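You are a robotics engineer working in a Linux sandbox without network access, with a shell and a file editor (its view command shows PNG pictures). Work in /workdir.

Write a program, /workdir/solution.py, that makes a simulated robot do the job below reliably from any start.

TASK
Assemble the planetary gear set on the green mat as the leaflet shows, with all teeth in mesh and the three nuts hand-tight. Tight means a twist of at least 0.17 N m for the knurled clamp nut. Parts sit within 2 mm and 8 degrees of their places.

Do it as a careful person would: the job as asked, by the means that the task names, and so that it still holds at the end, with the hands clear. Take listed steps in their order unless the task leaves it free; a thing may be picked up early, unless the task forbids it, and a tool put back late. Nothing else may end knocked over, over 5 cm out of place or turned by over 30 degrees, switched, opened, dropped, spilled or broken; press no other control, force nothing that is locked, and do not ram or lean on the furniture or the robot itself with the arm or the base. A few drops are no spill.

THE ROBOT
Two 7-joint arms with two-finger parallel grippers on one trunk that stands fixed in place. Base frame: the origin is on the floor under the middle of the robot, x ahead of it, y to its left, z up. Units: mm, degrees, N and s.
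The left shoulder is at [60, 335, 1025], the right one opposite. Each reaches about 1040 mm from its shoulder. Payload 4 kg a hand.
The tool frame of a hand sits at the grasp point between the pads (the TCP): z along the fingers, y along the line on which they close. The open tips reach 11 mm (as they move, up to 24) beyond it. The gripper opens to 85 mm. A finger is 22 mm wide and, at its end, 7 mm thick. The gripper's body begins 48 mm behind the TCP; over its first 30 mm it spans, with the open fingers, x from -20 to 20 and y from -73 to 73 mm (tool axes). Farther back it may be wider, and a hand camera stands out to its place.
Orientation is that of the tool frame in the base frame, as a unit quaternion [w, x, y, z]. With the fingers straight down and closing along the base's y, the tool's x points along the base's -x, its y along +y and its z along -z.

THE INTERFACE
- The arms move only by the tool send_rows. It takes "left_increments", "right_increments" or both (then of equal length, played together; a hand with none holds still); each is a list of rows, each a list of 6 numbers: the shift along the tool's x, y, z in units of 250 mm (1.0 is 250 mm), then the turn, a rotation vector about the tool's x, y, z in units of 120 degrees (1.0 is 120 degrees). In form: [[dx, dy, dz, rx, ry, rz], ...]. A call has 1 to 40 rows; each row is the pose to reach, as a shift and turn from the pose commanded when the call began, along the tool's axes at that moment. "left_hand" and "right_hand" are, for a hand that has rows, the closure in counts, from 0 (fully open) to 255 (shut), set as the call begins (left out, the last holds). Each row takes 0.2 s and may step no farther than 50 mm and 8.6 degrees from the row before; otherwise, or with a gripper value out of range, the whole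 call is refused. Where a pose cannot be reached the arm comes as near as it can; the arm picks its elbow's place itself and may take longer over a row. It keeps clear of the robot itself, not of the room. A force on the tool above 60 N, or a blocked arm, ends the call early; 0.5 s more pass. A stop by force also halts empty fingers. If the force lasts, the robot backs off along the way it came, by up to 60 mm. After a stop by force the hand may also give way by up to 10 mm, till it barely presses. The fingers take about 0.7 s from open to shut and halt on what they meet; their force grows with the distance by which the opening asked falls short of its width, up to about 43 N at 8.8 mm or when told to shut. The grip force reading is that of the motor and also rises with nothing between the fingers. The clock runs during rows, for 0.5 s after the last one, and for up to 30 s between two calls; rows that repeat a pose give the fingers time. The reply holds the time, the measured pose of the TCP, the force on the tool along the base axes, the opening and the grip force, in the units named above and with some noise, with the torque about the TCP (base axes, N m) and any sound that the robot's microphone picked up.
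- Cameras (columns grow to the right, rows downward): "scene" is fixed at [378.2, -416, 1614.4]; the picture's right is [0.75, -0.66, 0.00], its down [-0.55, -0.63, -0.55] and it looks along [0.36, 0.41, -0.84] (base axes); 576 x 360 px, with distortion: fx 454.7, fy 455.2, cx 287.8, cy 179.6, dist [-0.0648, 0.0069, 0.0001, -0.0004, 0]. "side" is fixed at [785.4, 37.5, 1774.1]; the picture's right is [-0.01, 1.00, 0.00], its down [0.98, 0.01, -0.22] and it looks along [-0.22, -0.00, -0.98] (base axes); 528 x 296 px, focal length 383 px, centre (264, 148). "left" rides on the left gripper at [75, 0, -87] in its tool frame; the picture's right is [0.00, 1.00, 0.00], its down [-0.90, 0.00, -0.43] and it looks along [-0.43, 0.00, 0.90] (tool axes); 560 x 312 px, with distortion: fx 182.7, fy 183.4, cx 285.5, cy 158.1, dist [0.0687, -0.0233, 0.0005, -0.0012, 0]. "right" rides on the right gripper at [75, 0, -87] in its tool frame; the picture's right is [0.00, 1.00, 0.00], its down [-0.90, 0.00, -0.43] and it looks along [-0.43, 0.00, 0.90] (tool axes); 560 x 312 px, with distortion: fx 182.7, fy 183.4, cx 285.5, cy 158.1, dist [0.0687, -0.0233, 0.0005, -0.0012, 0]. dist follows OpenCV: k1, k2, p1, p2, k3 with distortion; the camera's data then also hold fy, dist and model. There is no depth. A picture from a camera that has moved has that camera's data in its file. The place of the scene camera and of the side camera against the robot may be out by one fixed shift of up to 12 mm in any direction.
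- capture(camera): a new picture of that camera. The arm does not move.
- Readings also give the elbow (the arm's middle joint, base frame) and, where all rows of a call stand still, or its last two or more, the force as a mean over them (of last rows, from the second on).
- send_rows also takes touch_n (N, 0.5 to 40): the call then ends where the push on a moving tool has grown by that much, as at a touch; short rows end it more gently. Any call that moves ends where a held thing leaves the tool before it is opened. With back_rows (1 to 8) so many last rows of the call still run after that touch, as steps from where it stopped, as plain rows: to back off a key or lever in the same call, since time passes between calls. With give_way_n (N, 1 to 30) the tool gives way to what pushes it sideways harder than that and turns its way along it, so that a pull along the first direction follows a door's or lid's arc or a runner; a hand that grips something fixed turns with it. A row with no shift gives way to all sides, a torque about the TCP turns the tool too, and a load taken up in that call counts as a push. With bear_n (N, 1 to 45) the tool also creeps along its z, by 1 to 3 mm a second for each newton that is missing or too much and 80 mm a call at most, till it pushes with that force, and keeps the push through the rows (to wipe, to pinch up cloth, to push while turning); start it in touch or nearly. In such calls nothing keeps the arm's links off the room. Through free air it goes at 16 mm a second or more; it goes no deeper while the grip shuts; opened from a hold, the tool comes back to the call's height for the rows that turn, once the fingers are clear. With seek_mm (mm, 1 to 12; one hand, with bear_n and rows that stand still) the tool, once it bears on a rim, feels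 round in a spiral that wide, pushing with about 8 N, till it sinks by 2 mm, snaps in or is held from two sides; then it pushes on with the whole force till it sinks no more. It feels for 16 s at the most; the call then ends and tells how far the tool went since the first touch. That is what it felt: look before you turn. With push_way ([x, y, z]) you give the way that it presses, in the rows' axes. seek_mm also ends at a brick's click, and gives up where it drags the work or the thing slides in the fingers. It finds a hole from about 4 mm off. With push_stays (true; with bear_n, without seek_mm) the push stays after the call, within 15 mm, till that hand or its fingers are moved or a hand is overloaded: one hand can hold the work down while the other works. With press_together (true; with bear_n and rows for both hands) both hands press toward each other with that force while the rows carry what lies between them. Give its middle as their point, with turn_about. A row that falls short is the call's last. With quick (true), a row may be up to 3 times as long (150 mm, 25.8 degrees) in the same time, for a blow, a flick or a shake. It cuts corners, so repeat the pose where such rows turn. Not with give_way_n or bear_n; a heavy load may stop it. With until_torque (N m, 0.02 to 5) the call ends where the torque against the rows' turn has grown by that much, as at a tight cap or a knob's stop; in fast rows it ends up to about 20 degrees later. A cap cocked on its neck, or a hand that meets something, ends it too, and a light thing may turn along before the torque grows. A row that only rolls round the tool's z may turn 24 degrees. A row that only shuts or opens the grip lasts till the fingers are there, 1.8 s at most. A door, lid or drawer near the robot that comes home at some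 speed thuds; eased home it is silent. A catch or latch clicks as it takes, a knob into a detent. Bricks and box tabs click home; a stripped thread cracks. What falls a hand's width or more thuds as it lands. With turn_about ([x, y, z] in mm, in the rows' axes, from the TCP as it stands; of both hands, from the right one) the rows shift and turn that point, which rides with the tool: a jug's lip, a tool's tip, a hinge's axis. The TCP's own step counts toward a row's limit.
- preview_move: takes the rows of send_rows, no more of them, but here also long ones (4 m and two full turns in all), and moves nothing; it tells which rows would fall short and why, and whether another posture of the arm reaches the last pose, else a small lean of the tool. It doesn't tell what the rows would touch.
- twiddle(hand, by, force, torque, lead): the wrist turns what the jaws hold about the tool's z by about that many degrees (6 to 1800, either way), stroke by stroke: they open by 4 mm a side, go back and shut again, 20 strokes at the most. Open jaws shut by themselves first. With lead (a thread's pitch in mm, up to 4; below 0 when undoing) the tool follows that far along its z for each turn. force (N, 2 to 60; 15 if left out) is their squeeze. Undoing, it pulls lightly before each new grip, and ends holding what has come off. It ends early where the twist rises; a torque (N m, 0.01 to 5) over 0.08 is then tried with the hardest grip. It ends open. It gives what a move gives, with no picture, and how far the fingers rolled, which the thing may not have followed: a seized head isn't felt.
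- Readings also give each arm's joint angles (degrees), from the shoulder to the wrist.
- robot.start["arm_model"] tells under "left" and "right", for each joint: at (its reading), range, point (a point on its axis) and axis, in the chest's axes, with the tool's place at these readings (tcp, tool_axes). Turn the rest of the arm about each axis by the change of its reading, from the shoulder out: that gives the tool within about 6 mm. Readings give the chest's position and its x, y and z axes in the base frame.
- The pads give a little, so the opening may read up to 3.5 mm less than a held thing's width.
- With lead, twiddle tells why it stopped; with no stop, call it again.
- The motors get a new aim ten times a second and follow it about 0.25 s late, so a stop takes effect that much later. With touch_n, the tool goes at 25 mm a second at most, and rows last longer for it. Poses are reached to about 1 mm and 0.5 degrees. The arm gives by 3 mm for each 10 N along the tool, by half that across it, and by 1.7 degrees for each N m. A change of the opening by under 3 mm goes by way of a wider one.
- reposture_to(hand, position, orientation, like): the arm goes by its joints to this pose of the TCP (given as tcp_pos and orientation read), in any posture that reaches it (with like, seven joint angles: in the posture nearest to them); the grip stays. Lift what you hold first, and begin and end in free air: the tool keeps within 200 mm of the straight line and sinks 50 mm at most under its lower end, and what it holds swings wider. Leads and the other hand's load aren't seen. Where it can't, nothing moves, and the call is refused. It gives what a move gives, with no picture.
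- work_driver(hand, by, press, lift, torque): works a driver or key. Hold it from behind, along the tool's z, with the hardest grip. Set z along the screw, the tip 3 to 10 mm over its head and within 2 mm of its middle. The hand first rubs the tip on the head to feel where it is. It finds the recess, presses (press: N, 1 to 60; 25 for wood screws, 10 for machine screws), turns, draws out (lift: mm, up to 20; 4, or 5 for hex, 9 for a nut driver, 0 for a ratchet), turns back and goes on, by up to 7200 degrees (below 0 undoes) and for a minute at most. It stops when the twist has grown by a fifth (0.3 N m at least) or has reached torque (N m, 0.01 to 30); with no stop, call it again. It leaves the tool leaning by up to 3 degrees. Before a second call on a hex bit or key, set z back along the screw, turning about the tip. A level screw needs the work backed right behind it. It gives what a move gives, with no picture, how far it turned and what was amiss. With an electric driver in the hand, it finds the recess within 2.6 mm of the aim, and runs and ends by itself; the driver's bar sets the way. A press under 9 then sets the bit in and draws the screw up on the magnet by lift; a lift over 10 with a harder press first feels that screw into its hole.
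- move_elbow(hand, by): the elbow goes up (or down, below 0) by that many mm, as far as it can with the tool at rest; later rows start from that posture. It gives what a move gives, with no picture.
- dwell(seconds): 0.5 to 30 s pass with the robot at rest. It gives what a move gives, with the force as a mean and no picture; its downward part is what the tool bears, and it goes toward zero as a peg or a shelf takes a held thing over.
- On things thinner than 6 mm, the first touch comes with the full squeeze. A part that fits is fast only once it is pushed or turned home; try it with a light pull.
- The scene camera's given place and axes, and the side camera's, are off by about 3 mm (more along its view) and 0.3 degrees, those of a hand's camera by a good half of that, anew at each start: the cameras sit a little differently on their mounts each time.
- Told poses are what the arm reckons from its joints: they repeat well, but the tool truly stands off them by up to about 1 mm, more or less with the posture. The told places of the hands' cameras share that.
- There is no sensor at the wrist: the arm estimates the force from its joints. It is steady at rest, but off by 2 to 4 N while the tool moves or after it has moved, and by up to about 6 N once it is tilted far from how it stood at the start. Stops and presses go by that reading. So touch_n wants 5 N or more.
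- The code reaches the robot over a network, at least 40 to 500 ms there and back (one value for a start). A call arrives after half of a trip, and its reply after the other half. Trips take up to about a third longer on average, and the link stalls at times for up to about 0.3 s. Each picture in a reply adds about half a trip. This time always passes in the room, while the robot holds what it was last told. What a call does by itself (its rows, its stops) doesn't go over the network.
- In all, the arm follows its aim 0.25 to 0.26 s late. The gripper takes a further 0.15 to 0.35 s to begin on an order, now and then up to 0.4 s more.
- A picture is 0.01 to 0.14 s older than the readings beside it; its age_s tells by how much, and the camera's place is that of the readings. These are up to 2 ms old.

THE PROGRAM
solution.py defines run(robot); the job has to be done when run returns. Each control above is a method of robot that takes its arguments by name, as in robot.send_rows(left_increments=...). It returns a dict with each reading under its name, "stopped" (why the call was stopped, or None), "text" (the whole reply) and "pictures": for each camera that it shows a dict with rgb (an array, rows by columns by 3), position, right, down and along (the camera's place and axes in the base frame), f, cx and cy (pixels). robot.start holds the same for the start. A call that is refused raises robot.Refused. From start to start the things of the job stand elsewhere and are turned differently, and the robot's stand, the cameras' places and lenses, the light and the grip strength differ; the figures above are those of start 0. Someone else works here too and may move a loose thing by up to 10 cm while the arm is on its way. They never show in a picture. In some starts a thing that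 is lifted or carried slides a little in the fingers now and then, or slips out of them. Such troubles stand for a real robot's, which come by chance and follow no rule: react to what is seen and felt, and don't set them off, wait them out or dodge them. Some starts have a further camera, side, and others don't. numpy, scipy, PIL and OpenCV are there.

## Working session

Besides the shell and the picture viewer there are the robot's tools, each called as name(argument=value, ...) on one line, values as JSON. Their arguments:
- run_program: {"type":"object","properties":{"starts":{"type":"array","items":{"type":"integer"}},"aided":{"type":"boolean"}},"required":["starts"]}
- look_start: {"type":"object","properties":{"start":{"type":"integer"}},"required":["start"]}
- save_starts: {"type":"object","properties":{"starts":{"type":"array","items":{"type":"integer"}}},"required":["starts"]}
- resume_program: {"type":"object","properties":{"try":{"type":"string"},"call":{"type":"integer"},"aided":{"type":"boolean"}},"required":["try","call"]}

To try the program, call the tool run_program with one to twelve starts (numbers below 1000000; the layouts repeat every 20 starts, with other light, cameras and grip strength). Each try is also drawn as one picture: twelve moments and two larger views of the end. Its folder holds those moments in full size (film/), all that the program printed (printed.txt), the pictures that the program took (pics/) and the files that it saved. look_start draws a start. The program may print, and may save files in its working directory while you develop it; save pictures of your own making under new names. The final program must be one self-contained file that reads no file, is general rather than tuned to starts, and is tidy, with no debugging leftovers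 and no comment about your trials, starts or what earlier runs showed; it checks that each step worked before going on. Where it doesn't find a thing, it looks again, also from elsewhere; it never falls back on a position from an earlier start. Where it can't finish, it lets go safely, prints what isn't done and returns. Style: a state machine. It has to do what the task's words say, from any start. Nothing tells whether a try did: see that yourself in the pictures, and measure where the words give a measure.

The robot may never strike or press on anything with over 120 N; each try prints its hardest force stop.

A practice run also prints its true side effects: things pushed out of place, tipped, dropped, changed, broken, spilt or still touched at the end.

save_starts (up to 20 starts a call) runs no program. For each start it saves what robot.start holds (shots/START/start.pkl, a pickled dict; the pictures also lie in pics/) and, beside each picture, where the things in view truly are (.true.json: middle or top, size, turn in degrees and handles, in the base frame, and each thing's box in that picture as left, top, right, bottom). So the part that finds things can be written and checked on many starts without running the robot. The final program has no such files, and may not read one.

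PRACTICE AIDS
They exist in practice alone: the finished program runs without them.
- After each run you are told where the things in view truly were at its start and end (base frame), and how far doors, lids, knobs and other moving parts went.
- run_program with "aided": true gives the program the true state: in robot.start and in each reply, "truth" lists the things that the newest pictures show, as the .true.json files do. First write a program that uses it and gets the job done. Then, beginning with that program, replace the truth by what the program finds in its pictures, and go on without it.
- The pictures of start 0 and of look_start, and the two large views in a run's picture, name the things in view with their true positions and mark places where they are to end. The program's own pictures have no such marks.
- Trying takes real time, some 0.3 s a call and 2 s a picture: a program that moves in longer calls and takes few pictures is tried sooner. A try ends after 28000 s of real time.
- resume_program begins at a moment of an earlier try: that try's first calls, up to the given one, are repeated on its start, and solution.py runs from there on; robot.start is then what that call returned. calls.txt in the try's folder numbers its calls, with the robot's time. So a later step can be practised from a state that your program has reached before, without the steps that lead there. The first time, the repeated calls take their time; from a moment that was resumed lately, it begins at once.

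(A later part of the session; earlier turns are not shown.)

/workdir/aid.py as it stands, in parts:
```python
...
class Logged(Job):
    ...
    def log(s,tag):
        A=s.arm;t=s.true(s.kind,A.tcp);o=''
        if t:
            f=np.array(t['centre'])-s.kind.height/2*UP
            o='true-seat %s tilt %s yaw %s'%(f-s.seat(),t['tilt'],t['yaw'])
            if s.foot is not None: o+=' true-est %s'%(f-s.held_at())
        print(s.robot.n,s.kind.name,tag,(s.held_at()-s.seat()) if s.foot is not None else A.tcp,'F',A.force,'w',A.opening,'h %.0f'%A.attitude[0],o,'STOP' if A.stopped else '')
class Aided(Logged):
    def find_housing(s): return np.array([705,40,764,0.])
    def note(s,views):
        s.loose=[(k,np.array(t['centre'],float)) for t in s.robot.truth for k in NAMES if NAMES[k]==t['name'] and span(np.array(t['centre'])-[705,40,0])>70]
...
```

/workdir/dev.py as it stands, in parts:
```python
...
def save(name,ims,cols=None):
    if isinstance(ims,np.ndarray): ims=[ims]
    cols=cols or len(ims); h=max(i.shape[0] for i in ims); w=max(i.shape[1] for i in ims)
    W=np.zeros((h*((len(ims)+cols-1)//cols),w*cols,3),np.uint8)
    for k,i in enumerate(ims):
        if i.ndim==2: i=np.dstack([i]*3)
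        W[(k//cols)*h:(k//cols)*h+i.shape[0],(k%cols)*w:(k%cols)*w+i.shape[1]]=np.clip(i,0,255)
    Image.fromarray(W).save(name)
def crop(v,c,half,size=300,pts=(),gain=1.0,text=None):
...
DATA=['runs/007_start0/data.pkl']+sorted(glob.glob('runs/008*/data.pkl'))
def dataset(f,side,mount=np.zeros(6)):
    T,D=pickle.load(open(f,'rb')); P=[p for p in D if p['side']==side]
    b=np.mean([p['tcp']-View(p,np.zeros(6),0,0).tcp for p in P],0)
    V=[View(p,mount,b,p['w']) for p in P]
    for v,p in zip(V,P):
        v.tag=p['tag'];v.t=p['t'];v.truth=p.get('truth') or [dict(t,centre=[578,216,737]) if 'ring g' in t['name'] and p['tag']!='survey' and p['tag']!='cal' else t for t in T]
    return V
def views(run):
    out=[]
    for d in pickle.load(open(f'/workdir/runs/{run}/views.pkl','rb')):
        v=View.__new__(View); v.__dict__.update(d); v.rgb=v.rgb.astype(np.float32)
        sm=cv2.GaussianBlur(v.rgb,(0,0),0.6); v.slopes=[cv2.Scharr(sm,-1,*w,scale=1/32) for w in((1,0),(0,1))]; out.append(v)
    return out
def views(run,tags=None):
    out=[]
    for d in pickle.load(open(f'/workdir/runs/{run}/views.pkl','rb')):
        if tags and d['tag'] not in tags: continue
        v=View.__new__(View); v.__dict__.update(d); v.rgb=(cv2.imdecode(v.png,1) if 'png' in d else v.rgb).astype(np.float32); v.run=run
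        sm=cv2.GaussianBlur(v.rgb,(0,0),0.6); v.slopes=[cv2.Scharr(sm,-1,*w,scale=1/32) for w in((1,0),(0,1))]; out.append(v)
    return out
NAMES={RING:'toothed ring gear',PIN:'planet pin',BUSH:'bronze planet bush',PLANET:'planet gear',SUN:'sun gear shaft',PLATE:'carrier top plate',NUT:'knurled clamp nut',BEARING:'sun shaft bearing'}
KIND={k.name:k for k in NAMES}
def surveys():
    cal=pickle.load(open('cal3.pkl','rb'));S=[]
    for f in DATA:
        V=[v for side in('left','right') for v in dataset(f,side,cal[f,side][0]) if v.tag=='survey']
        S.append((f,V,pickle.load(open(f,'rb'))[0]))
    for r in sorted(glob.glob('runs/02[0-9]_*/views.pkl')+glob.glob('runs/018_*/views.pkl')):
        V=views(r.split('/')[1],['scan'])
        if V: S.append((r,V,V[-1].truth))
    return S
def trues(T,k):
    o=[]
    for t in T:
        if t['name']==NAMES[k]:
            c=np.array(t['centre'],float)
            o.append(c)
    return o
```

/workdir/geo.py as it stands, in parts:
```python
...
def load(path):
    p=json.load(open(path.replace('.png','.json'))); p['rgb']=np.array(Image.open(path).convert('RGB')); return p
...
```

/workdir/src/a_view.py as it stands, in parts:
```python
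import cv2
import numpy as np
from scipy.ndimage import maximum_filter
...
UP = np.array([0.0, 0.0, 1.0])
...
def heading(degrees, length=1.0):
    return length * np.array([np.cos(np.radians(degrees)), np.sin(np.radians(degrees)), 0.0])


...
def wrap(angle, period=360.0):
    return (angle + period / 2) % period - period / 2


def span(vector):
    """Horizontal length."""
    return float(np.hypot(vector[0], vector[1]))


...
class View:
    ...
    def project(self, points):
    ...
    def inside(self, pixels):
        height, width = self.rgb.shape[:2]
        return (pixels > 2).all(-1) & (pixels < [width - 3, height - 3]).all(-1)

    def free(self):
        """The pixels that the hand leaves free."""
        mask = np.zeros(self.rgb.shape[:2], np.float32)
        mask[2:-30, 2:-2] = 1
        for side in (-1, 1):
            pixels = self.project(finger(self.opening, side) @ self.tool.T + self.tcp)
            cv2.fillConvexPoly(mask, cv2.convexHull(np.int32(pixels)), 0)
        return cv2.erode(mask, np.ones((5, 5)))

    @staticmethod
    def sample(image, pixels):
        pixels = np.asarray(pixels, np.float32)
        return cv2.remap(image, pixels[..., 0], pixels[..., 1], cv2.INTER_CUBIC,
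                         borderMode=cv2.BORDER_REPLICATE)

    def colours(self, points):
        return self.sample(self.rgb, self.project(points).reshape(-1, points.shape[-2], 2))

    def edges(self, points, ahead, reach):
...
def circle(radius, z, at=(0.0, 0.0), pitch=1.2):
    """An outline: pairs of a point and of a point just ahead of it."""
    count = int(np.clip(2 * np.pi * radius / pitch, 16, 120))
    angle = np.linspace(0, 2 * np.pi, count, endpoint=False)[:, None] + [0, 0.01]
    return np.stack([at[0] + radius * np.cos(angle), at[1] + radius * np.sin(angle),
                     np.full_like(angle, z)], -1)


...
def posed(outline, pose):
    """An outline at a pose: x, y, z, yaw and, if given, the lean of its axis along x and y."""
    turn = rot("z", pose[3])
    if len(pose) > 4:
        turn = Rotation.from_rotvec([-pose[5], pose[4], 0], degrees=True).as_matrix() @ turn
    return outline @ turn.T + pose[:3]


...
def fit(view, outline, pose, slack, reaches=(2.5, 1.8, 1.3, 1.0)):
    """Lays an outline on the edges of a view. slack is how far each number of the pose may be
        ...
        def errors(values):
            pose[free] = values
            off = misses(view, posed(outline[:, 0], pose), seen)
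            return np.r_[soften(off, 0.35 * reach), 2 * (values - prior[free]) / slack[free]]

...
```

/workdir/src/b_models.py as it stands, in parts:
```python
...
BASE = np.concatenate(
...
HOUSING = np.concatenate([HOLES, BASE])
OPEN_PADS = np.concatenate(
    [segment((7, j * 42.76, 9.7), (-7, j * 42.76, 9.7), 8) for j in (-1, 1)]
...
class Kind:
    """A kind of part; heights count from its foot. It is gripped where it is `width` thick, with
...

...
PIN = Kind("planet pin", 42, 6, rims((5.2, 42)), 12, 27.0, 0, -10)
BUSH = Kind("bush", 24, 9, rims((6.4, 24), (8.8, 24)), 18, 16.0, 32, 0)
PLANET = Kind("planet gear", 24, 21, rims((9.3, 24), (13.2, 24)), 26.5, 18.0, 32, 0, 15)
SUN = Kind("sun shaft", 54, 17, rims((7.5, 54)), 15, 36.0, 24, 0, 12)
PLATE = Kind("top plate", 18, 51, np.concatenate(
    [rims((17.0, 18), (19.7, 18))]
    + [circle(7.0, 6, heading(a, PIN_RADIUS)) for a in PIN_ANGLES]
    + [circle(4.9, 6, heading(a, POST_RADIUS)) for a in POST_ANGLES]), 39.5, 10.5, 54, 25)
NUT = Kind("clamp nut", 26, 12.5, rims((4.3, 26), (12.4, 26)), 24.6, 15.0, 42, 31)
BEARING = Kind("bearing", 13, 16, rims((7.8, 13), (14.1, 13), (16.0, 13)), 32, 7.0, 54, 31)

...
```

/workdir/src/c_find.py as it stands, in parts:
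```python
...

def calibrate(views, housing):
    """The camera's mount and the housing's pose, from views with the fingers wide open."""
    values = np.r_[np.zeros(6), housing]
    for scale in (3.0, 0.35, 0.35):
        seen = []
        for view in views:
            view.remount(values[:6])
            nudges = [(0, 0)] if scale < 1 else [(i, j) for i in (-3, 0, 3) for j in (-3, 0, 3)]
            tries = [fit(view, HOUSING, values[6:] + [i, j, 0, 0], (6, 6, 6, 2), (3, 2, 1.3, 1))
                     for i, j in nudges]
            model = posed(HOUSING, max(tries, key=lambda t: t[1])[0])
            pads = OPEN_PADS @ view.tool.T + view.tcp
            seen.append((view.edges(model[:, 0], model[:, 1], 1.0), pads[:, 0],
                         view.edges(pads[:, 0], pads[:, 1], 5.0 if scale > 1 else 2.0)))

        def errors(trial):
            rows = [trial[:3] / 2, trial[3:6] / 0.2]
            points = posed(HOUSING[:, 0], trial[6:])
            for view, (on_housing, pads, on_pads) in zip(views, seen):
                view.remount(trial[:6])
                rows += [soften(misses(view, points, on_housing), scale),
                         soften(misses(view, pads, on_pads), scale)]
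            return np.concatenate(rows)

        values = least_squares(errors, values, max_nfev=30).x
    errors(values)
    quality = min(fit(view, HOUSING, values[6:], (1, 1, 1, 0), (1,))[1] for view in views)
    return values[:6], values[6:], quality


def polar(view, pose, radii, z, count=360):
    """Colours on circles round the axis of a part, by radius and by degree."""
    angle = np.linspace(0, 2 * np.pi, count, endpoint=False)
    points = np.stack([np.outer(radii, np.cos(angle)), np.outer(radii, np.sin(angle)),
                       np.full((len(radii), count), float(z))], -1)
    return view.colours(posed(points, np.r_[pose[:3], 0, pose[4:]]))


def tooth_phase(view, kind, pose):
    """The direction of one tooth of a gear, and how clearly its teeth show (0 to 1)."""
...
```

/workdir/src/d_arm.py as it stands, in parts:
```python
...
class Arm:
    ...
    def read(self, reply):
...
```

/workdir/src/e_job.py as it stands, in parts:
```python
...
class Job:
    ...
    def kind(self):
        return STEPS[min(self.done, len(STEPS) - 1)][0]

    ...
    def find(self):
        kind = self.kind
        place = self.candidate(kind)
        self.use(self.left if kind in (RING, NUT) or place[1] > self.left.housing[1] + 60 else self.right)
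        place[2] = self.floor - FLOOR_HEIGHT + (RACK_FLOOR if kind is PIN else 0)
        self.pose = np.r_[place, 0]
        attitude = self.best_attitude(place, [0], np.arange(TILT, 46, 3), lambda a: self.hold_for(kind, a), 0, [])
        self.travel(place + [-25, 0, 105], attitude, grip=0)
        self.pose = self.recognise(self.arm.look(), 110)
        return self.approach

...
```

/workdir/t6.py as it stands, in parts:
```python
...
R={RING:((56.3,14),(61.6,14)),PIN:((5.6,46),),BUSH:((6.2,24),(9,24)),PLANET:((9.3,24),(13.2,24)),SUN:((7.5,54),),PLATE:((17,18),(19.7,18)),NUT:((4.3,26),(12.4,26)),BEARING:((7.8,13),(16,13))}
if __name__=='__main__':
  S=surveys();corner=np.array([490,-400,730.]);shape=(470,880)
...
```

```bash
cd /workdir && cat > t7.py <<'EOF'
from dev import *
def matcolour(rgb):
    l=np.log(rgb[:200].reshape(-1,3)+4);g=l[:,1]-(l[:,0]+l[:,2])/2
    m=(l[:,1]-l[:,0]>.1)&(l[:,1]-l[:,2]>.03)&(l[:,1]>3.8)
    return np.median(l[m],0),m.mean()
F={PIN:[(0,3.5,46),(8,10,14)],SUN:[(0,5.5,54),(10,13,14)],BUSH:[(7.2,8,24),(0,4,24)],PLANET:[(10.5,12,24),(15,17,12),(0,7,24)],NUT:[(6,11,26),(0,2.5,26)],BEARING:[(14.3,15.5,13),(8.3,9.5,13),(11,13,13)],PLATE:[(17.7,19,18),(22,25,6)],RING:[(57.5,60.5,14)]}
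if __name__=='__main__':
  S=surveys();A=[(v,T) for n,V,T in S for v in V]
  cal=pickle.load(open('cal3.pkl','rb'))
  for f in DATA:
    for side in('left','right'): A+=[(v,v.truth) for v in dataset(f,side,cal[f,side][0]) if v.tag not in('survey','cal')]
  for r in('020_start5','020_start7'): A+=[(v,v.truth) for v in views(r,['find','approach'])]
  M=np.array([[*matcolour(v.rgb)[0],matcolour(v.rgb)[1]] for v,T in A]);print(np.percentile(np.c_[M[:,0]-M[:,1],M[:,2]-M[:,1],M[:,1],M[:,3]],[0,5,50,95,100],axis=0))
  for v,T in A: v.mc=matcolour(v.rgb)[0];v.fr=v.free()
  for k in F:
    for r0,r1,z in F[k]:
        o=[]
        for v,T in A:
            for c in trues(T,k):
                if span(c-[705,40,0])<70 or span(c-v.eye)>(v.eye[2]-730)*.7: continue
                p=np.r_[c[0]-.5,c[1]-.3-(2.5 if k is PLATE else 0),730]
                pts=np.array([p+heading(a,r)+[0,0,z] for r in np.linspace(r0,r1,3) for a in range(0,360,15)])[None]
                px=v.project(pts)
                if v.sample(v.fr,px).min()<.5: continue
                l=np.log(np.maximum(v.sample(v.rgb,px)[0],0)+4)-v.mc;o.append(np.median(np.c_[l[:,0]-l[:,1],l[:,2]-l[:,1],l[:,1]],0))
        q=np.percentile(o,[1,10,50,90,99],axis=0).T
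        print(k.name,(r0,r1,z),len(o),'u',q[0],'w',q[1],'L',q[2])
EOF
time python3 t7.py
```

```text
[[-0.36 -0.22  4.57  0.2 ]
 [-0.35 -0.22  4.69  0.35]
 [-0.29 -0.18  4.82  0.54]
 [-0.21 -0.1   5.1   0.74]
 [-0.19 -0.1   5.27  0.82]]
planet pin (0, 3.5, 46) 145 u [0.23 0.25 0.3  0.32 0.35] w [0.11 0.16 0.19 0.21 0.22] L [-1.4  -0.84  0.21  0.73  0.84]
planet pin (8, 10, 14) 146 u [0.28 0.29 0.31 0.32 0.32] w [0.13 0.14 0.15 0.16 0.17] L [-0.07 -0.02  0.21  0.32  0.4 ]
sun shaft (0, 5.5, 54) 17 u [0.23 0.24 0.3  0.31 0.32] w [0.12 0.12 0.14 0.18 0.21] L [-0.59 -0.57  0.1   0.65  0.74]
sun shaft (10, 13, 14) 16 u [0.27 0.27 0.29 0.31 0.31] w [0.01 0.02 0.03 0.04 0.05] L [-0.71 -0.68 -0.56 -0.44 -0.24]
bush (7.2, 8, 24) 89 u [0.26 0.3  0.38 0.42 0.43] w [-0.36 -0.29 -0.23 -0.07  0.06] L [-0.46 -0.4   0.08  0.54  0.67]
bush (0, 4, 24) 91 u [0.04 0.1  0.27 0.47 0.51] w [-0.33 -0.27 -0.11  0.04  0.07] L [-1.41 -1.15 -1.01 -0.87 -0.78]
planet gear (10.5, 12, 24) 136 u [0.23 0.27 0.3  0.32 0.34] w [0.1  0.13 0.14 0.17 0.2 ] L [-0.94 -0.68  0.    0.59  0.75]
planet gear (15, 17, 12) 136 u [0.25 0.27 0.29 0.31 0.33] w [0.11 0.12 0.13 0.14 0.15] L [-0.98 -0.81 -0.52  0.06  0.19]
planet gear (0, 7, 24) 142 u [0.04 0.08 0.15 0.28 0.31] w [0.   0.03 0.06 0.14 0.16] L [-1.42 -1.17 -0.9  -0.65 -0.48]
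clamp nut (6, 11, 26) 75 u [0.26 0.28 0.28 0.3  0.3 ] w [0.14 0.15 0.15 0.16 0.16] L [-1.14 -0.95 -0.62 -0.37 -0.3 ]
clamp nut (0, 2.5, 26) 79 u [0.15 0.18 0.25 0.3  0.33] w [0.06 0.11 0.15 0.2  0.25] L [-1.97 -1.92 -1.64 -1.44 -1.2 ]
bearing (14.3, 15.5, 13) 26 u [0.23 0.25 0.26 0.28 0.3 ] w [0.08 0.1  0.12 0.14 0.16] L [-0.47 -0.42 -0.06  0.19  0.37]
bearing (8.3, 9.5, 13) 27 u [0.26 0.27 0.28 0.31 0.32] w [0.11 0.12 0.14 0.16 0.18] L [-0.94 -0.64  0.04  0.35  0.54]
bearing (11, 13, 13) 26 u [0.31 0.33 0.36 0.4  0.41] w [-0.12 -0.09 -0.01  0.07  0.1 ] L [-0.84 -0.76 -0.45  0.13  0.28]
top plate (17.7, 19, 18) 18 u [0.24 0.24 0.28 0.31 0.35] w [0.11 0.15 0.18 0.19 0.21] L [0.07 0.14 0.52 0.66 0.67]
top plate (22, 25, 6) 18 u [0.24 0.25 0.29 0.31 0.35] w [0.11 0.15 0.18 0.19 0.21] L [0.03 0.06 0.58 0.68 0.7 ]
ring gear (57.5, 60.5, 14) 19 u [0.3  0.31 0.32 0.33 0.33] w [0.12 0.12 0.13 0.14 0.14] L [0.07 0.19 0.3  0.35 0.39]
real	0m10.557s
user	0m8.049s
sys	0m2.519s
```

```bash
cd /workdir && python3 - <<'EOF'
s=open('src/a_view.py').read()
s=s.replace('''    @staticmethod
    def sample(''','''    def paints(self):
        """Masks of the materials, judged by their colour against the green of the mat."""
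        log = np.log(self.rgb + 4)
        red, blue, light = log[..., 0] - log[..., 1], log[..., 2] - log[..., 1], log[..., 1]
        green = (red < -0.11) & (blue < 0.03) & (light > 3.8)
        red, blue, light = (tone - np.median(tone[green] if green.any() else tone) for tone in (red, blue, light))
        steel = (red > 0.17) & (red < 0.42) & (blue > 0.06) & (blue < 0.3)
        masks = {"mat": np.hypot(red, blue) < 0.12, "steel": steel, "dark": light < -0.55,
                 "black": steel & (light < -0.15), "warm": (red > 0.18) & (blue < 0.09),
                 "yellow": (red > 0.3) & (blue < -0.35)}
        return {name: mask.astype(np.float32) for name, mask in masks.items()}

    @staticmethod
    def sample(''')
open('src/a_view.py','w').write(s)
s=open('src/b_models.py').read()
s+='''
# What tells the kinds apart: round edges (radius, height) and faces (paint, radii, height).
LOOKS = {
    RING: (((56.3, 14), (61.6, 14)), (("steel", 57.5, 60.5, 14),)),
    PIN: (((5.6, 42),), (("steel", 0, 4.5, 42),)),
    BUSH: (((6.2, 24), (9, 24)), (("warm", 7, 8.2, 24), ("dark", 0, 4, 24))),
    PLANET: (((9.3, 24), (13.2, 24)), (("steel", 10.3, 12.3, 24), ("steel", 14.5, 17, 13))),
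    SUN: (((7.5, 54),), (("steel", 0, 6, 54), ("warm", 10, 13, 14))),
    PLATE: (((17, 18), (19.7, 18)), (("steel", 0, 26, 6),)),
    NUT: (((4.3, 26), (12.4, 26)), (("black", 0, 11, 26),)),
    BEARING: (((7.8, 13), (16, 13)), (("warm", 11, 13, 13), ("steel", 8.3, 9.5, 13))),
}
'''
open('src/b_models.py','w').write(s)
s=open('src/c_find.py').read()
s=s.replace('''def polar(''','''def blend(image, weights):
    return cv2.filter2D(np.ascontiguousarray(image, np.float32), -1, weights.astype(np.float32),
                        borderType=cv2.BORDER_CONSTANT)


def likeness(view, kind, feet, pitch):
    """For a level grid of places: how much the view looks as if that kind stood there, and how
    well it can tell."""
    edges, faces = LOOKS[kind]
    pixels = {z: view.project(feet + z * UP) for z in {entry[-1] for entry in edges + faces}}
    free = {z: view.sample(view.free, grid) > 0.9 for z, grid in pixels.items()}
    z = edges[0][1]
    flat = cv2.GaussianBlur(20 * np.sqrt(np.maximum(view.sample(view.rgb, pixels[z]), 0) + 8), (0, 0), 0.6)
    slope = (cv2.Scharr(flat, -1, 0, 1) + 1j * cv2.Scharr(flat, -1, 1, 0)) / (32 * pitch)
    grain = (slope ** 2).sum(2) / ((np.abs(slope) ** 2).sum(2) + 64) * free[z]
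    size = int((max(edges)[0] + 7) / pitch)
    x, y = pitch * np.mgrid[-size:size + 1, -size:size + 1]
    radius, twice = np.hypot(x, y), 2 * np.arctan2(y, x)
    rings = [np.exp(-((radius - r) / (0.5 * pitch + 0.2)) ** 2) for r, _ in edges]
    rings = np.mean([ring / ring.sum() for ring in rings], 0)
    seen = blend(free[z], rings)
    score = blend(grain.real, rings * np.cos(twice)) + blend(grain.imag, rings * np.sin(twice))
    score = np.maximum(score, 0) / np.maximum(seen, 0.75)
    for paint, inner, outer, z in faces:
        face = (radius >= inner) & (radius <= outer)
        share = blend(view.sample(view.paints[paint], pixels[z]) * free[z], face / face.sum())
        score *= np.clip(share / (blend(free[z], face / face.sum()) + 0.01) / 0.6, 0, 1)
    slant = np.hypot(*(feet - view.eye)[..., :2].T).T / (view.eye[2] - feet[..., 2] - kind.height)
    return score, np.clip(seen * 4 - 2, 0, 1) / (1 + (slant / 0.75) ** 4)


def spot(views, kind, middle, reach, pitch=1.0):
    """The places (score, foot) within reach of middle at which that kind may stand, best first."""
    margin = max(LOOKS[kind][0])[0] + 8
    steps = [np.arange(-half - margin, half + margin, pitch) for half in np.broadcast_to(reach, 2)]
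    feet = np.stack(np.meshgrid(*steps, [0.0], indexing="ij"), -1)[:, :, 0] + middle
    total, weight = np.zeros(feet.shape[:2]), np.full(feet.shape[:2], 0.05)
    for view in views:
        near = np.ix_(*(np.abs(step + middle[i] - view.eye[i]) < 200 + margin for i, step in enumerate(steps)))
        if min(weight[near].shape) > 2 * margin / pitch:
            score, trust = likeness(view, kind, feet[near], pitch)
            total[near] += maximum_filter(score, 3) * trust
            weight[near] += trust
    score = cv2.GaussianBlur(total / weight, (0, 0), 0.8)
    peaks = (score == maximum_filter(score, int(14 / pitch))) & (score > 0.1)
    peaks &= (np.abs(feet - middle)[..., :2] <= reach).all(-1)
    return sorted(zip(score[peaks].tolist(), feet[peaks]), key=lambda found: -found[0])


def polar(''')
open('src/c_find.py','w').write(s)
s=open('src/a_view.py').read()
s=s.replace("    def free(self)","    @cached_property\n    def free(self)").replace("    def paints(self)","    @cached_property\n    def paints(self)").replace("import cv2\n","from functools import cached_property\n\nimport cv2\n",1)
open('src/a_view.py','w').write(s)
EOF
cat > t6.py <<'EOF'
from dev import *
S=surveys()
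for k in LOOKS:
    H=[];M=[]
    for name,V,T in S:
        c=spot(V,k,np.array([725,40,734. if k is PIN else 730]),(230,440))
        tr=trues(T,k)
        H.append([round(max([s for s,q in c if span(q-t)<5],default=0)*100) for t in tr])
        M+=[(round(s*100),int(q[0]),int(q[1])) for s,q in c if all(span(q-t)>5 for t in tr)][:1]
    print(k.name,H,'\n    ',sorted(M)[::-1][:5])
EOF
time python3 t6.py
```

```text
ring gear [[80], [84], [84], [83], [83], [84], [83], [83], [82], [81]] 
     [(31, 703, 38), (30, 702, 43), (30, 702, 39), (30, 702, 38), (30, 698, 37)]
planet pin [[44, 39, 83], [50, 28, 72], [49, 33, 82], [48, 33, 83], [45, 40, 85], [52, 35, 83], [47, 30, 84], [48, 22, 82], [44, 19, 84], [46, 30, 78]] 
     [(88, 739, 230), (84, 572, 390), (83, 738, 232), (76, 576, 388), (75, 681, 8)]
bush [[90, 70, 84], [87, 79, 86], [89, 90, 20], [92, 87, 92], [89, 91, 92], [89, 78, 91], [91, 90, 86], [92, 91, 91], [91, 91, 92], [87, 89, 90]] 
     [(65, 767, 208), (54, 577, 462), (52, 580, 462), (49, 579, 463), (47, 577, 469)]
planet gear [[69, 69, 91], [81, 67, 78], [74, 72, 84], [72, 77, 88], [74, 77, 82], [72, 70, 83], [70, 69, 87], [65, 77, 90], [66, 77, 90], [64, 70, 83]] 
     [(60, 769, 211), (59, 769, 210), (59, 765, 206), (59, 764, 208), (58, 766, 207)]
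sun shaft [[51], [74], [54], [63], [0], [55], [48], [58], [56], [68]] 
     [(53, 878, -132), (49, 878, -131), (47, 873, -129), (36, 725, 97), (33, 855, -94)]
top plate [[72], [66], [64], [70], [71], [65], [66], [70], [71], [66]] 
     [(37, 690, -304), (33, 756, -93), (33, 756, -93), (33, 755, -94), (33, 636, -296)]
clamp nut [[77, 78, 80], [24, 80, 84], [73, 79, 73], [75, 71, 79], [64, 80, 75], [81, 80, 81], [71, 74, 43], [78, 82, 77], [76, 82, 76], [73, 75, 76]] 
     [(40, 673, -258), (38, 751, -157), (38, 712, -299), (37, 886, 227), (36, 898, 186)]
bearing [[79], [18], [81], [64], [74], [74], [81], [83], [84], [84]] 
     [(41, 577, 472), (37, 577, 472), (33, 578, 471), (32, 576, 472), (31, 578, 470)]
real	1m4.295s
user	1m3.867s
sys	0m2.738s
```

```bash
cd /workdir && python3 - <<'EOF'
from dev import *
S=surveys();ims=[]
for i in (4,0,2,6):
    name,V,T=S[i];c=trues(T,SUN)[0];print(name,c)
    for v in V:
        if span(v.eye-c)<220 and v.inside(v.project(c)): ims.append(crop(v,c,35,240,[posed(SUN.outline,np.r_[c[:2],730,0])[::3]],1.3,'%d'%span(v.eye-c)))
cal=pickle.load(open('cal3.pkl','rb'))
for f in DATA:
    for v in dataset(f,'left',cal[f,'left'][0]):
        if v.tag.startswith('sun gear'):
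            c=trues(v.truth,SUN)[0];ims.append(crop(v,c,35,240,[],1.3,str([round(s,2) for s,q in spot([v],SUN,np.r_[c[:2],730],8,.4)])))
save('v/a.png',ims,7)
EOF
```

```text
runs/008_start8/data.pkl [545. 351. 757.]
runs/007_start0/data.pkl [680. 401. 757.]
runs/008_start2/data.pkl [640. 401. 757.]
runs/018_start2/views.pkl [640. 401. 757.]
```

View /workdir/v/a.png

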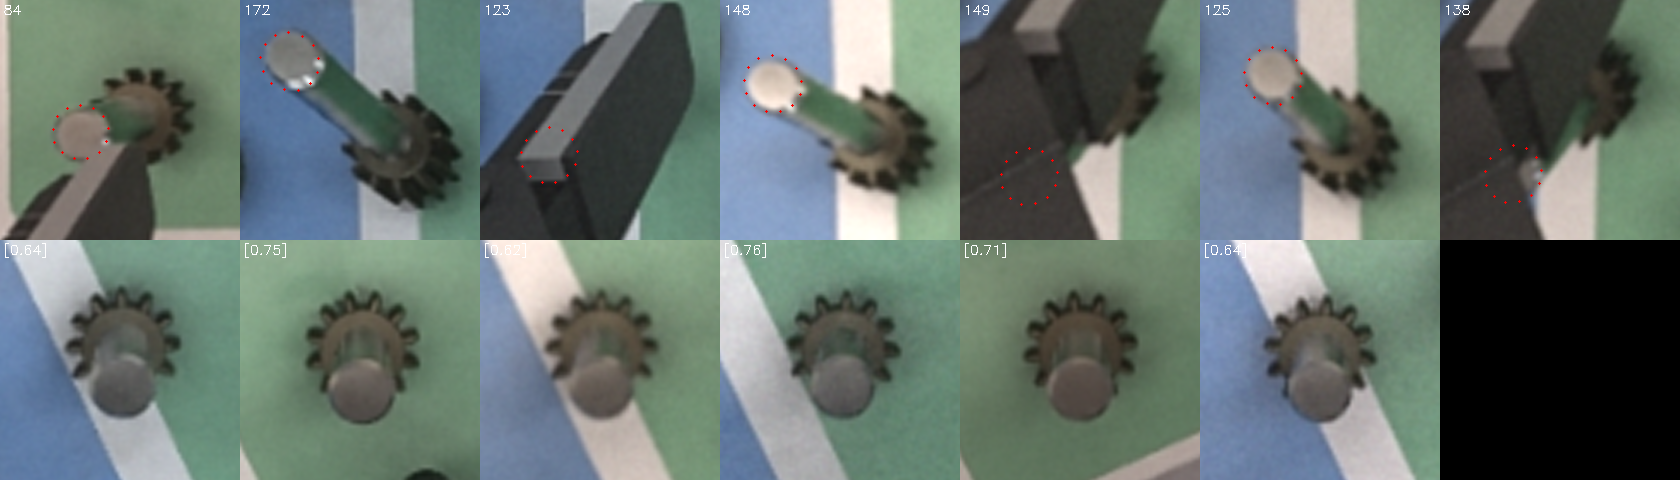

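```bash
cd /workdir && python3 - <<'EOF'
s=open('src/b_models.py').read()
s=s.replace('18, 16.0, 32, 0)','18, 16.5, 32, 0)').replace('26.5, 18.0, 32','26.5, 16.5, 32').replace('39.5, 10.5, 54','39.5, 10.5, 54').replace('32, 7.0, 54','32, 4.5, 54')
s=s.replace('HOUSING = np.concatenate([HOLES, BASE])\n','').replace('''BASE = np.concatenate(
    [circle(66.07, 5.6)]''','''BASE = np.concatenate(
    [circle(66.07, 5.6)]''')
s=s.replace('RING = Kind(','HOUSING = Kind("housing", 0, 105, np.concatenate([HOLES, BASE]), 132, 0, 0, 0)\nRING = Kind(')
s=s.replace('''LOOKS = {
''','''LOOKS = {
    HOUSING: (((66.0, 5.6),), (("steel", 0, 55, 0), ("yellow", 70, 76, -23))),
''').replace('(("steel", 0, 4.5, 42),)','(("steel", 0, 4.5, 42), ("steel", 7.5, 10, 8))').replace('SUN: (((7.5, 54),)','SUN: (((7.3, 54),)')
open('src/b_models.py','w').write(s)

s=open('src/c_find.py').read()
a=s.index("def calibrate");b=s.index("def blend")
cal=s[a:b];s=s[:a]+s[b:]
s=s.replace('''    edges, faces = LOOKS[kind]
''','''    edges, faces = LOOKS[kind]
    faces += (("mat", kind.radius + 12, kind.radius + 28, -FLOOR_HEIGHT if kind is HOUSING else 0),)
''').replace("size = int((max(edges)[0] + 7) / pitch)","size = int((kind.radius + 28) / pitch)").replace("margin = max(LOOKS[kind][0])[0] + 8","margin = kind.radius + 28")
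s=s.replace("score *= np.clip(share / (blend(free[z], face / face.sum()) + 0.01) / 0.6, 0, 1)",
"""share /= blend(free[z], face / face.sum()) + 0.01
        score *= np.clip(0.3 + share / 0.4 if paint == "mat" else share / 0.6, 0, 1)""").replace("(slant / 0.75) ** 4","(slant / 0.55) ** 4")
s=s.replace("    return sorted(zip(","    return sorted(zip(")
cal=cal.replace('''            nudges = [(0, 0)] if scale < 1 else [(i, j) for i in (-3, 0, 3) for j in (-3, 0, 3)]
            tries = [fit(view, HOUSING, values[6:] + [i, j, 0, 0], (6, 6, 6, 2), (3, 2, 1.3, 1))
                     for i, j in nudges]
            model = posed(HOUSING, max(tries, key=lambda t: t[1])[0])
''','''            guess = values[6:] if scale < 1 else np.r_[find_housing(view, housing[:3], 15, 10)[1], housing[3]]
            model = posed(outline, fit(view, outline, guess, (6, 6, 6, 2), (3, 2, 1.3, 1))[0])
''').replace("posed(HOUSING[:, 0]","posed(outline[:, 0]").replace("fit(view, HOUSING, values","fit(view, outline, values").replace("    values = np.r_[np.zeros(6), housing]","    outline, values = HOUSING.outline, np.r_[np.zeros(6), housing]")
s=s.replace("def polar(",'''def find_housing(view, middle, reach, heights):
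    """The score and the place of the housing's floor; its size in the picture tells its height."""
    step = 1.0 if heights < 20 else 2.5
    found = [best for z in np.arange(-heights, heights + 0.1, 2 * step)
             for best in spot([view], HOUSING, middle + z * UP, reach, step)[:1]]
    return max(found, key=lambda best: best[0], default=(0.0, middle))


def find_yaw(view, outline, place, period):
    """The turn at which most of an outline has an edge under it."""
    def support(yaw):
        model = posed(outline, np.r_[place, yaw])
        return view.edges(model[:, 0], model[:, 1], 1.5)[2].sum()

    yaws = np.arange(-period / 2, period / 2, 1.0)
    counted = np.array([support(yaw) for yaw in yaws])
    return yaws[np.argmax(counted + np.roll(counted, 1) + np.roll(counted, -1))]


'''+cal+'''def measure(view, kind, foot, reach):
    """The exact pose of a part that stands within reach of foot, or None."""
    for score, place in spot([view], kind, foot, reach, 0.5)[:1]:
        yaw = find_yaw(view, kind.outline, place, 120) if kind is PLATE else 0
        pose, quality = fit(view, kind.outline, np.r_[place, yaw], (2, 2, 0, 4 * (kind is PLATE)), (1.8, 1.3, 1))
        if kind in (PLANET, SUN):
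            pose[3] = tooth_phase(view, kind, pose)[0]
        note("measure", kind.name, round(score, 2), round(quality, 2))
        if score > 0.25 and quality > 0.3:
            return pose
    return None


def polar(''')
s=s.replace("< 200 + margin for","< 0.9 * (view.eye[2] - middle[2]) + margin\n                        for")
open('src/c_find.py','w').write(s)
EOF
echo 'def note(*a): NOTES.append(a)
NOTES=[]' >> dev.py
cat > t6.py <<'EOF'
from dev import *
import time
S=surveys()
for k in (PIN,SUN,NUT,BEARING):
    H=[];M=[]
    for name,V,T in S:
        c=spot(V,k,np.array([725,40,734. if k is PIN else 730]),(230,440))
        tr=trues(T,k)
        H.append([round(max([s for s,q in c if span(q-t)<5],default=0)*100) for t in tr])
        M+=[(round(s*100),int(q[0]),int(q[1])) for s,q in c if all(span(q-t)>5 for t in tr) and span(q-[705,40,0])>75][:1]
    print(k.name,H,'\n    ',sorted(M)[::-1][:5])
A=[]
cal=pickle.load(open('cal3.pkl','rb'))
for f in DATA:
    for side in('left','right'):
        V=dataset(f,side,cal[f,side][0])
        for v in V:
            for k in NAMES:
                if v.tag.startswith(NAMES[k]): A.append((v,k))
for r in('020_start5','020_start7'): A+=[(v,KIND[v.kind]) for v in views(r,['approach'])]
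for k in NAMES:
    o=[]
    for v,kk in A:
        if kk is k:
            t=min([t for t in v.truth if t['name']==NAMES[k]],key=lambda t:span(np.array(t['centre'])-v.tcp));c=np.r_[t['centre'][:2],734. if k is PIN else 730]
            NOTES.clear();p=measure(v,k,c+[2,-1,0],8)
            o.append((*(NOTES[0][2:] if NOTES else (0,0)),9 if p is None else span(p[:3]-c),0 if p is None else wrap(p[3]-t['yaw']+30*(k is PLATE),360/(k.teeth or 3)) if k in(PLANET,SUN,PLATE) else 0))
    print(k.name,len(o),'score,quality,err,yaw min',np.min(o,0),'med',np.median(o,0),'max',np.max(o,0))
for f in DATA[:3]:
    V=[v for v in dataset(f,'left') if v.tag=='cal'];t=time.time()
    s,p=find_housing(V[0],np.array([690,60,750.]),(250,350),60);s2,p2=find_housing(V[0],p,15,10);y=find_yaw(V[0],HOUSING.outline,p2,360)
    print(s,p,s2,p2,y,calibrate(V,np.r_[p2,y]),cal[f,'left'][0],time.time()-t)
EOF
time python3 t6.py
```

```text
Traceback (most recent call last):
  File "/workdir/t6.py", line 1, in <module>
    from dev import *
  File "/workdir/dev.py", line 3, in <module>
    for f in sorted(glob.glob('/workdir/src/[a-c]_*.py')): exec(compile(open(f).read(),f,'exec'))
                                                           ~~~~^^^^^^^^^^^^^^^^^^^^^^^^^^^^^^^^^^
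  File "/workdir/src/b_models.py", line 62, in <module>
    BEARING: (((7.8, 13), (16, 13)), (("warm", 11, 13, 13), ("steel", 8.3, 9.5, 13))),
    ^^^^^^^
NameError: name 'BEARING' is not defined

real	0m0.994s
user	0m0.950s
sys	0m0.125s
```

```bash
cd /workdir && ls -la && wc -l src/*.py aid.py dev.py && cat src/b_models.py
```

```text
total 164
drwxr-xr-x  9 agent agent  4096 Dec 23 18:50 .
drwxr-xr-x 22 root  root   4096 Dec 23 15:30 ..
drwxr-xr-x  2 agent agent  4096 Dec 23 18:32 __pycache__
-rw-r--r--  1 agent agent  3575 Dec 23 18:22 aid.py
-rwxr-xr-x  1 agent agent   133 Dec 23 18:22 build.sh
-rw-r--r--  1 agent agent  1677 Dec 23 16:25 cal.pkl
-rw-r--r--  1 agent agent  1677 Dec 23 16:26 cal2.pkl
-rw-r--r--  1 agent agent  2061 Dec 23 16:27 cal3.pkl
-rw-r--r--  1 agent agent  3651 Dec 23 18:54 dev.py
-rw-r--r--  1 agent agent  3418 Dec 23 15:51 fit0.py
-rw-r--r--  1 agent agent  2630 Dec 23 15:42 geo.py
-rw-r--r--  1 agent agent   843 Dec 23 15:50 kin.py
-rw-r--r--  1 agent agent   572 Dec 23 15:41 mont.py
-rw-r--r--  1 agent agent  2381 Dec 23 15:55 mot.py
drwxr-xr-x  2 agent agent  4096 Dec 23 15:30 pics
drwxr-xr-x 30 agent agent  4096 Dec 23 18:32 runs
drwxr-xr-x 22 agent agent  4096 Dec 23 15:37 shots
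-rw-r--r--  1 agent agent 36978 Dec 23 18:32 solution.py
drwxr-xr-x  2 agent agent  4096 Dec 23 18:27 src
drwxr-xr-x  3 agent agent  4096 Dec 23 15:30 start0
-rw-r--r--  1 agent agent  1838 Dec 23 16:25 t1.py
-rw-r--r--  1 agent agent   498 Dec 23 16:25 t2.py
-rw-r--r--  1 agent agent  2413 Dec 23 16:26 t3.py
-rw-r--r--  1 agent agent  1956 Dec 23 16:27 t4.py
-rw-r--r--  1 agent agent  1122 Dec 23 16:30 t5.py
-rw-r--r--  1 agent agent  1691 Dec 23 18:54 t6.py
-rw-r--r--  1 agent agent  1751 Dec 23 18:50 t7.py
drwxr-xr-x  2 agent agent  4096 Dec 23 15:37 v
-rw-r--r--  1 agent agent  1464 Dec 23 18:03 x1.py
-rw-r--r--  1 agent agent  1006 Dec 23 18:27 x2.py
-rw-r--r--  1 agent agent  4527 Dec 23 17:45 xlib.py
  185 src/a_view.py
   63 src/b_models.py
  140 src/c_find.py
  116 src/d_arm.py
  347 src/e_job.py
   61 aid.py
   66 dev.py
  978 total


# ---------------------------------------------------------------- the shapes of things

PIN_ANGLES, PIN_RADIUS = (0.0, 120.0, 240.0), 33.75
POST_ANGLES, POST_RADIUS = (60.0, 180.0, 300.0), 40.0
FLOOR_HEIGHT = 34.0          # of the housing's floor over the mat
HOLES = np.concatenate([circle(6.5, 1, heading(a, PIN_RADIUS)) for a in PIN_ANGLES])
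BASE = np.concatenate(
    [circle(66.07, 5.6)]
    + [circle(5.1, -18, (i * 60.07, j * 68.17)) for i in (-1, 1) for j in (-1, 1)]
    + [segment((i * 71.8, -62, -23.1), (i * 71.8, 62, -23.1), 24) for i in (-1, 1)]
    + [segment((-55, j * 79.7, -23.1), (55, j * 79.7, -23.1), 24) for j in (-1, 1)])
OPEN_PADS = np.concatenate(
    [segment((7, j * 42.76, 9.7), (-7, j * 42.76, 9.7), 8) for j in (-1, 1)]
    + [segment((-11, j * 42.76, 1), (-11, j * 42.76, -19), 10) for j in (-1, 1)])


def rims(*pairs):
    return np.concatenate([circle(radius, z) for radius, z in pairs])


class Kind:
    """A kind of part; heights count from its foot. It is gripped where it is `width` thick, with
    the fingertips `tips` over its foot. Over the housing's floor, its foot may first touch
    something at `entry` and comes to rest at `seat`."""

    def __init__(self, name, height, radius, outline, width, tips, entry, seat, teeth=None):
        self.name, self.height, self.radius, self.outline = name, height, radius, outline
        self.width, self.tips, self.entry, self.seat, self.teeth = width, tips, entry, seat, teeth


HOUSING = Kind("housing", 0, 105, np.concatenate([HOLES, BASE]), 132, 0, 0, 0)
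RING = Kind("ring gear", 14, 62, rims((56.3, 14), (61.6, 14)), 11.3, 1.2, 6, 0, 42)
PIN = Kind("planet pin", 42, 6, rims((5.2, 42)), 12, 27.0, 0, -10)
BUSH = Kind("bush", 24, 9, rims((6.4, 24), (8.8, 24)), 18, 16.5, 32, 0)
PLANET = Kind("planet gear", 24, 21, rims((9.3, 24), (13.2, 24)), 26.5, 16.5, 32, 0, 15)
SUN = Kind("sun shaft", 54, 17, rims((7.5, 54)), 15, 36.0, 24, 0, 12)
PLATE = Kind("top plate", 18, 51, np.concatenate(
    [rims((17.0, 18), (19.7, 18))]
    + [circle(7.0, 6, heading(a, PIN_RADIUS)) for a in PIN_ANGLES]
    + [circle(4.9, 6, heading(a, POST_RADIUS)) for a in POST_ANGLES]), 39.5, 10.5, 54, 25)
NUT = Kind("clamp nut", 26, 12.5, rims((4.3, 26), (12.4, 26)), 24.6, 15.0, 42, 31)
BEAHOUSING = Kind("housing", 0, 105, np.concatenate([HOLES, BASE]), 132, 0, 0, 0)
RING = Kind("bearing", 13, 16, rims((7.8, 13), (14.1, 13), (16.0, 13)), 32, 4.5, 54, 31)

STUD_TOP, THREAD_PITCH, THREAD_TURNS = 42.0, 1.25, 6
RACK_FLOOR = 4.0             # a pin's foot in the rack, over the mat
RING_WALL = 55.8             # the radius at which the ring is gripped
RIM_TOP, BOSS_TOP = 5.0, PLATE.seat + PLATE.height

# What tells the kinds apart: round edges (radius, height) and faces (paint, radii, height).
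LOOKS = {
    HOUSING: (((66.0, 5.6),), (("steel", 0, 55, 0), ("yellow", 70, 76, -23))),
    RING: (((56.3, 14), (61.6, 14)), (("steel", 57.5, 60.5, 14),)),
    PIN: (((5.6, 42),), (("steel", 0, 4.5, 42), ("steel", 7.5, 10, 8))),
    BUSH: (((6.2, 24), (9, 24)), (("warm", 7, 8.2, 24), ("dark", 0, 4, 24))),
    PLANET: (((9.3, 24), (13.2, 24)), (("steel", 10.3, 12.3, 24), ("steel", 14.5, 17, 13))),
    SUN: (((7.3, 54),), (("steel", 0, 6, 54), ("warm", 10, 13, 14))),
    PLATE: (((17, 18), (19.7, 18)), (("steel", 0, 26, 6),)),
    NUT: (((4.3, 26), (12.4, 26)), (("black", 0, 11, 26),)),
    BEARING: (((7.8, 13), (16, 13)), (("warm", 11, 13, 13), ("steel", 8.3, 9.5, 13))),
}
```

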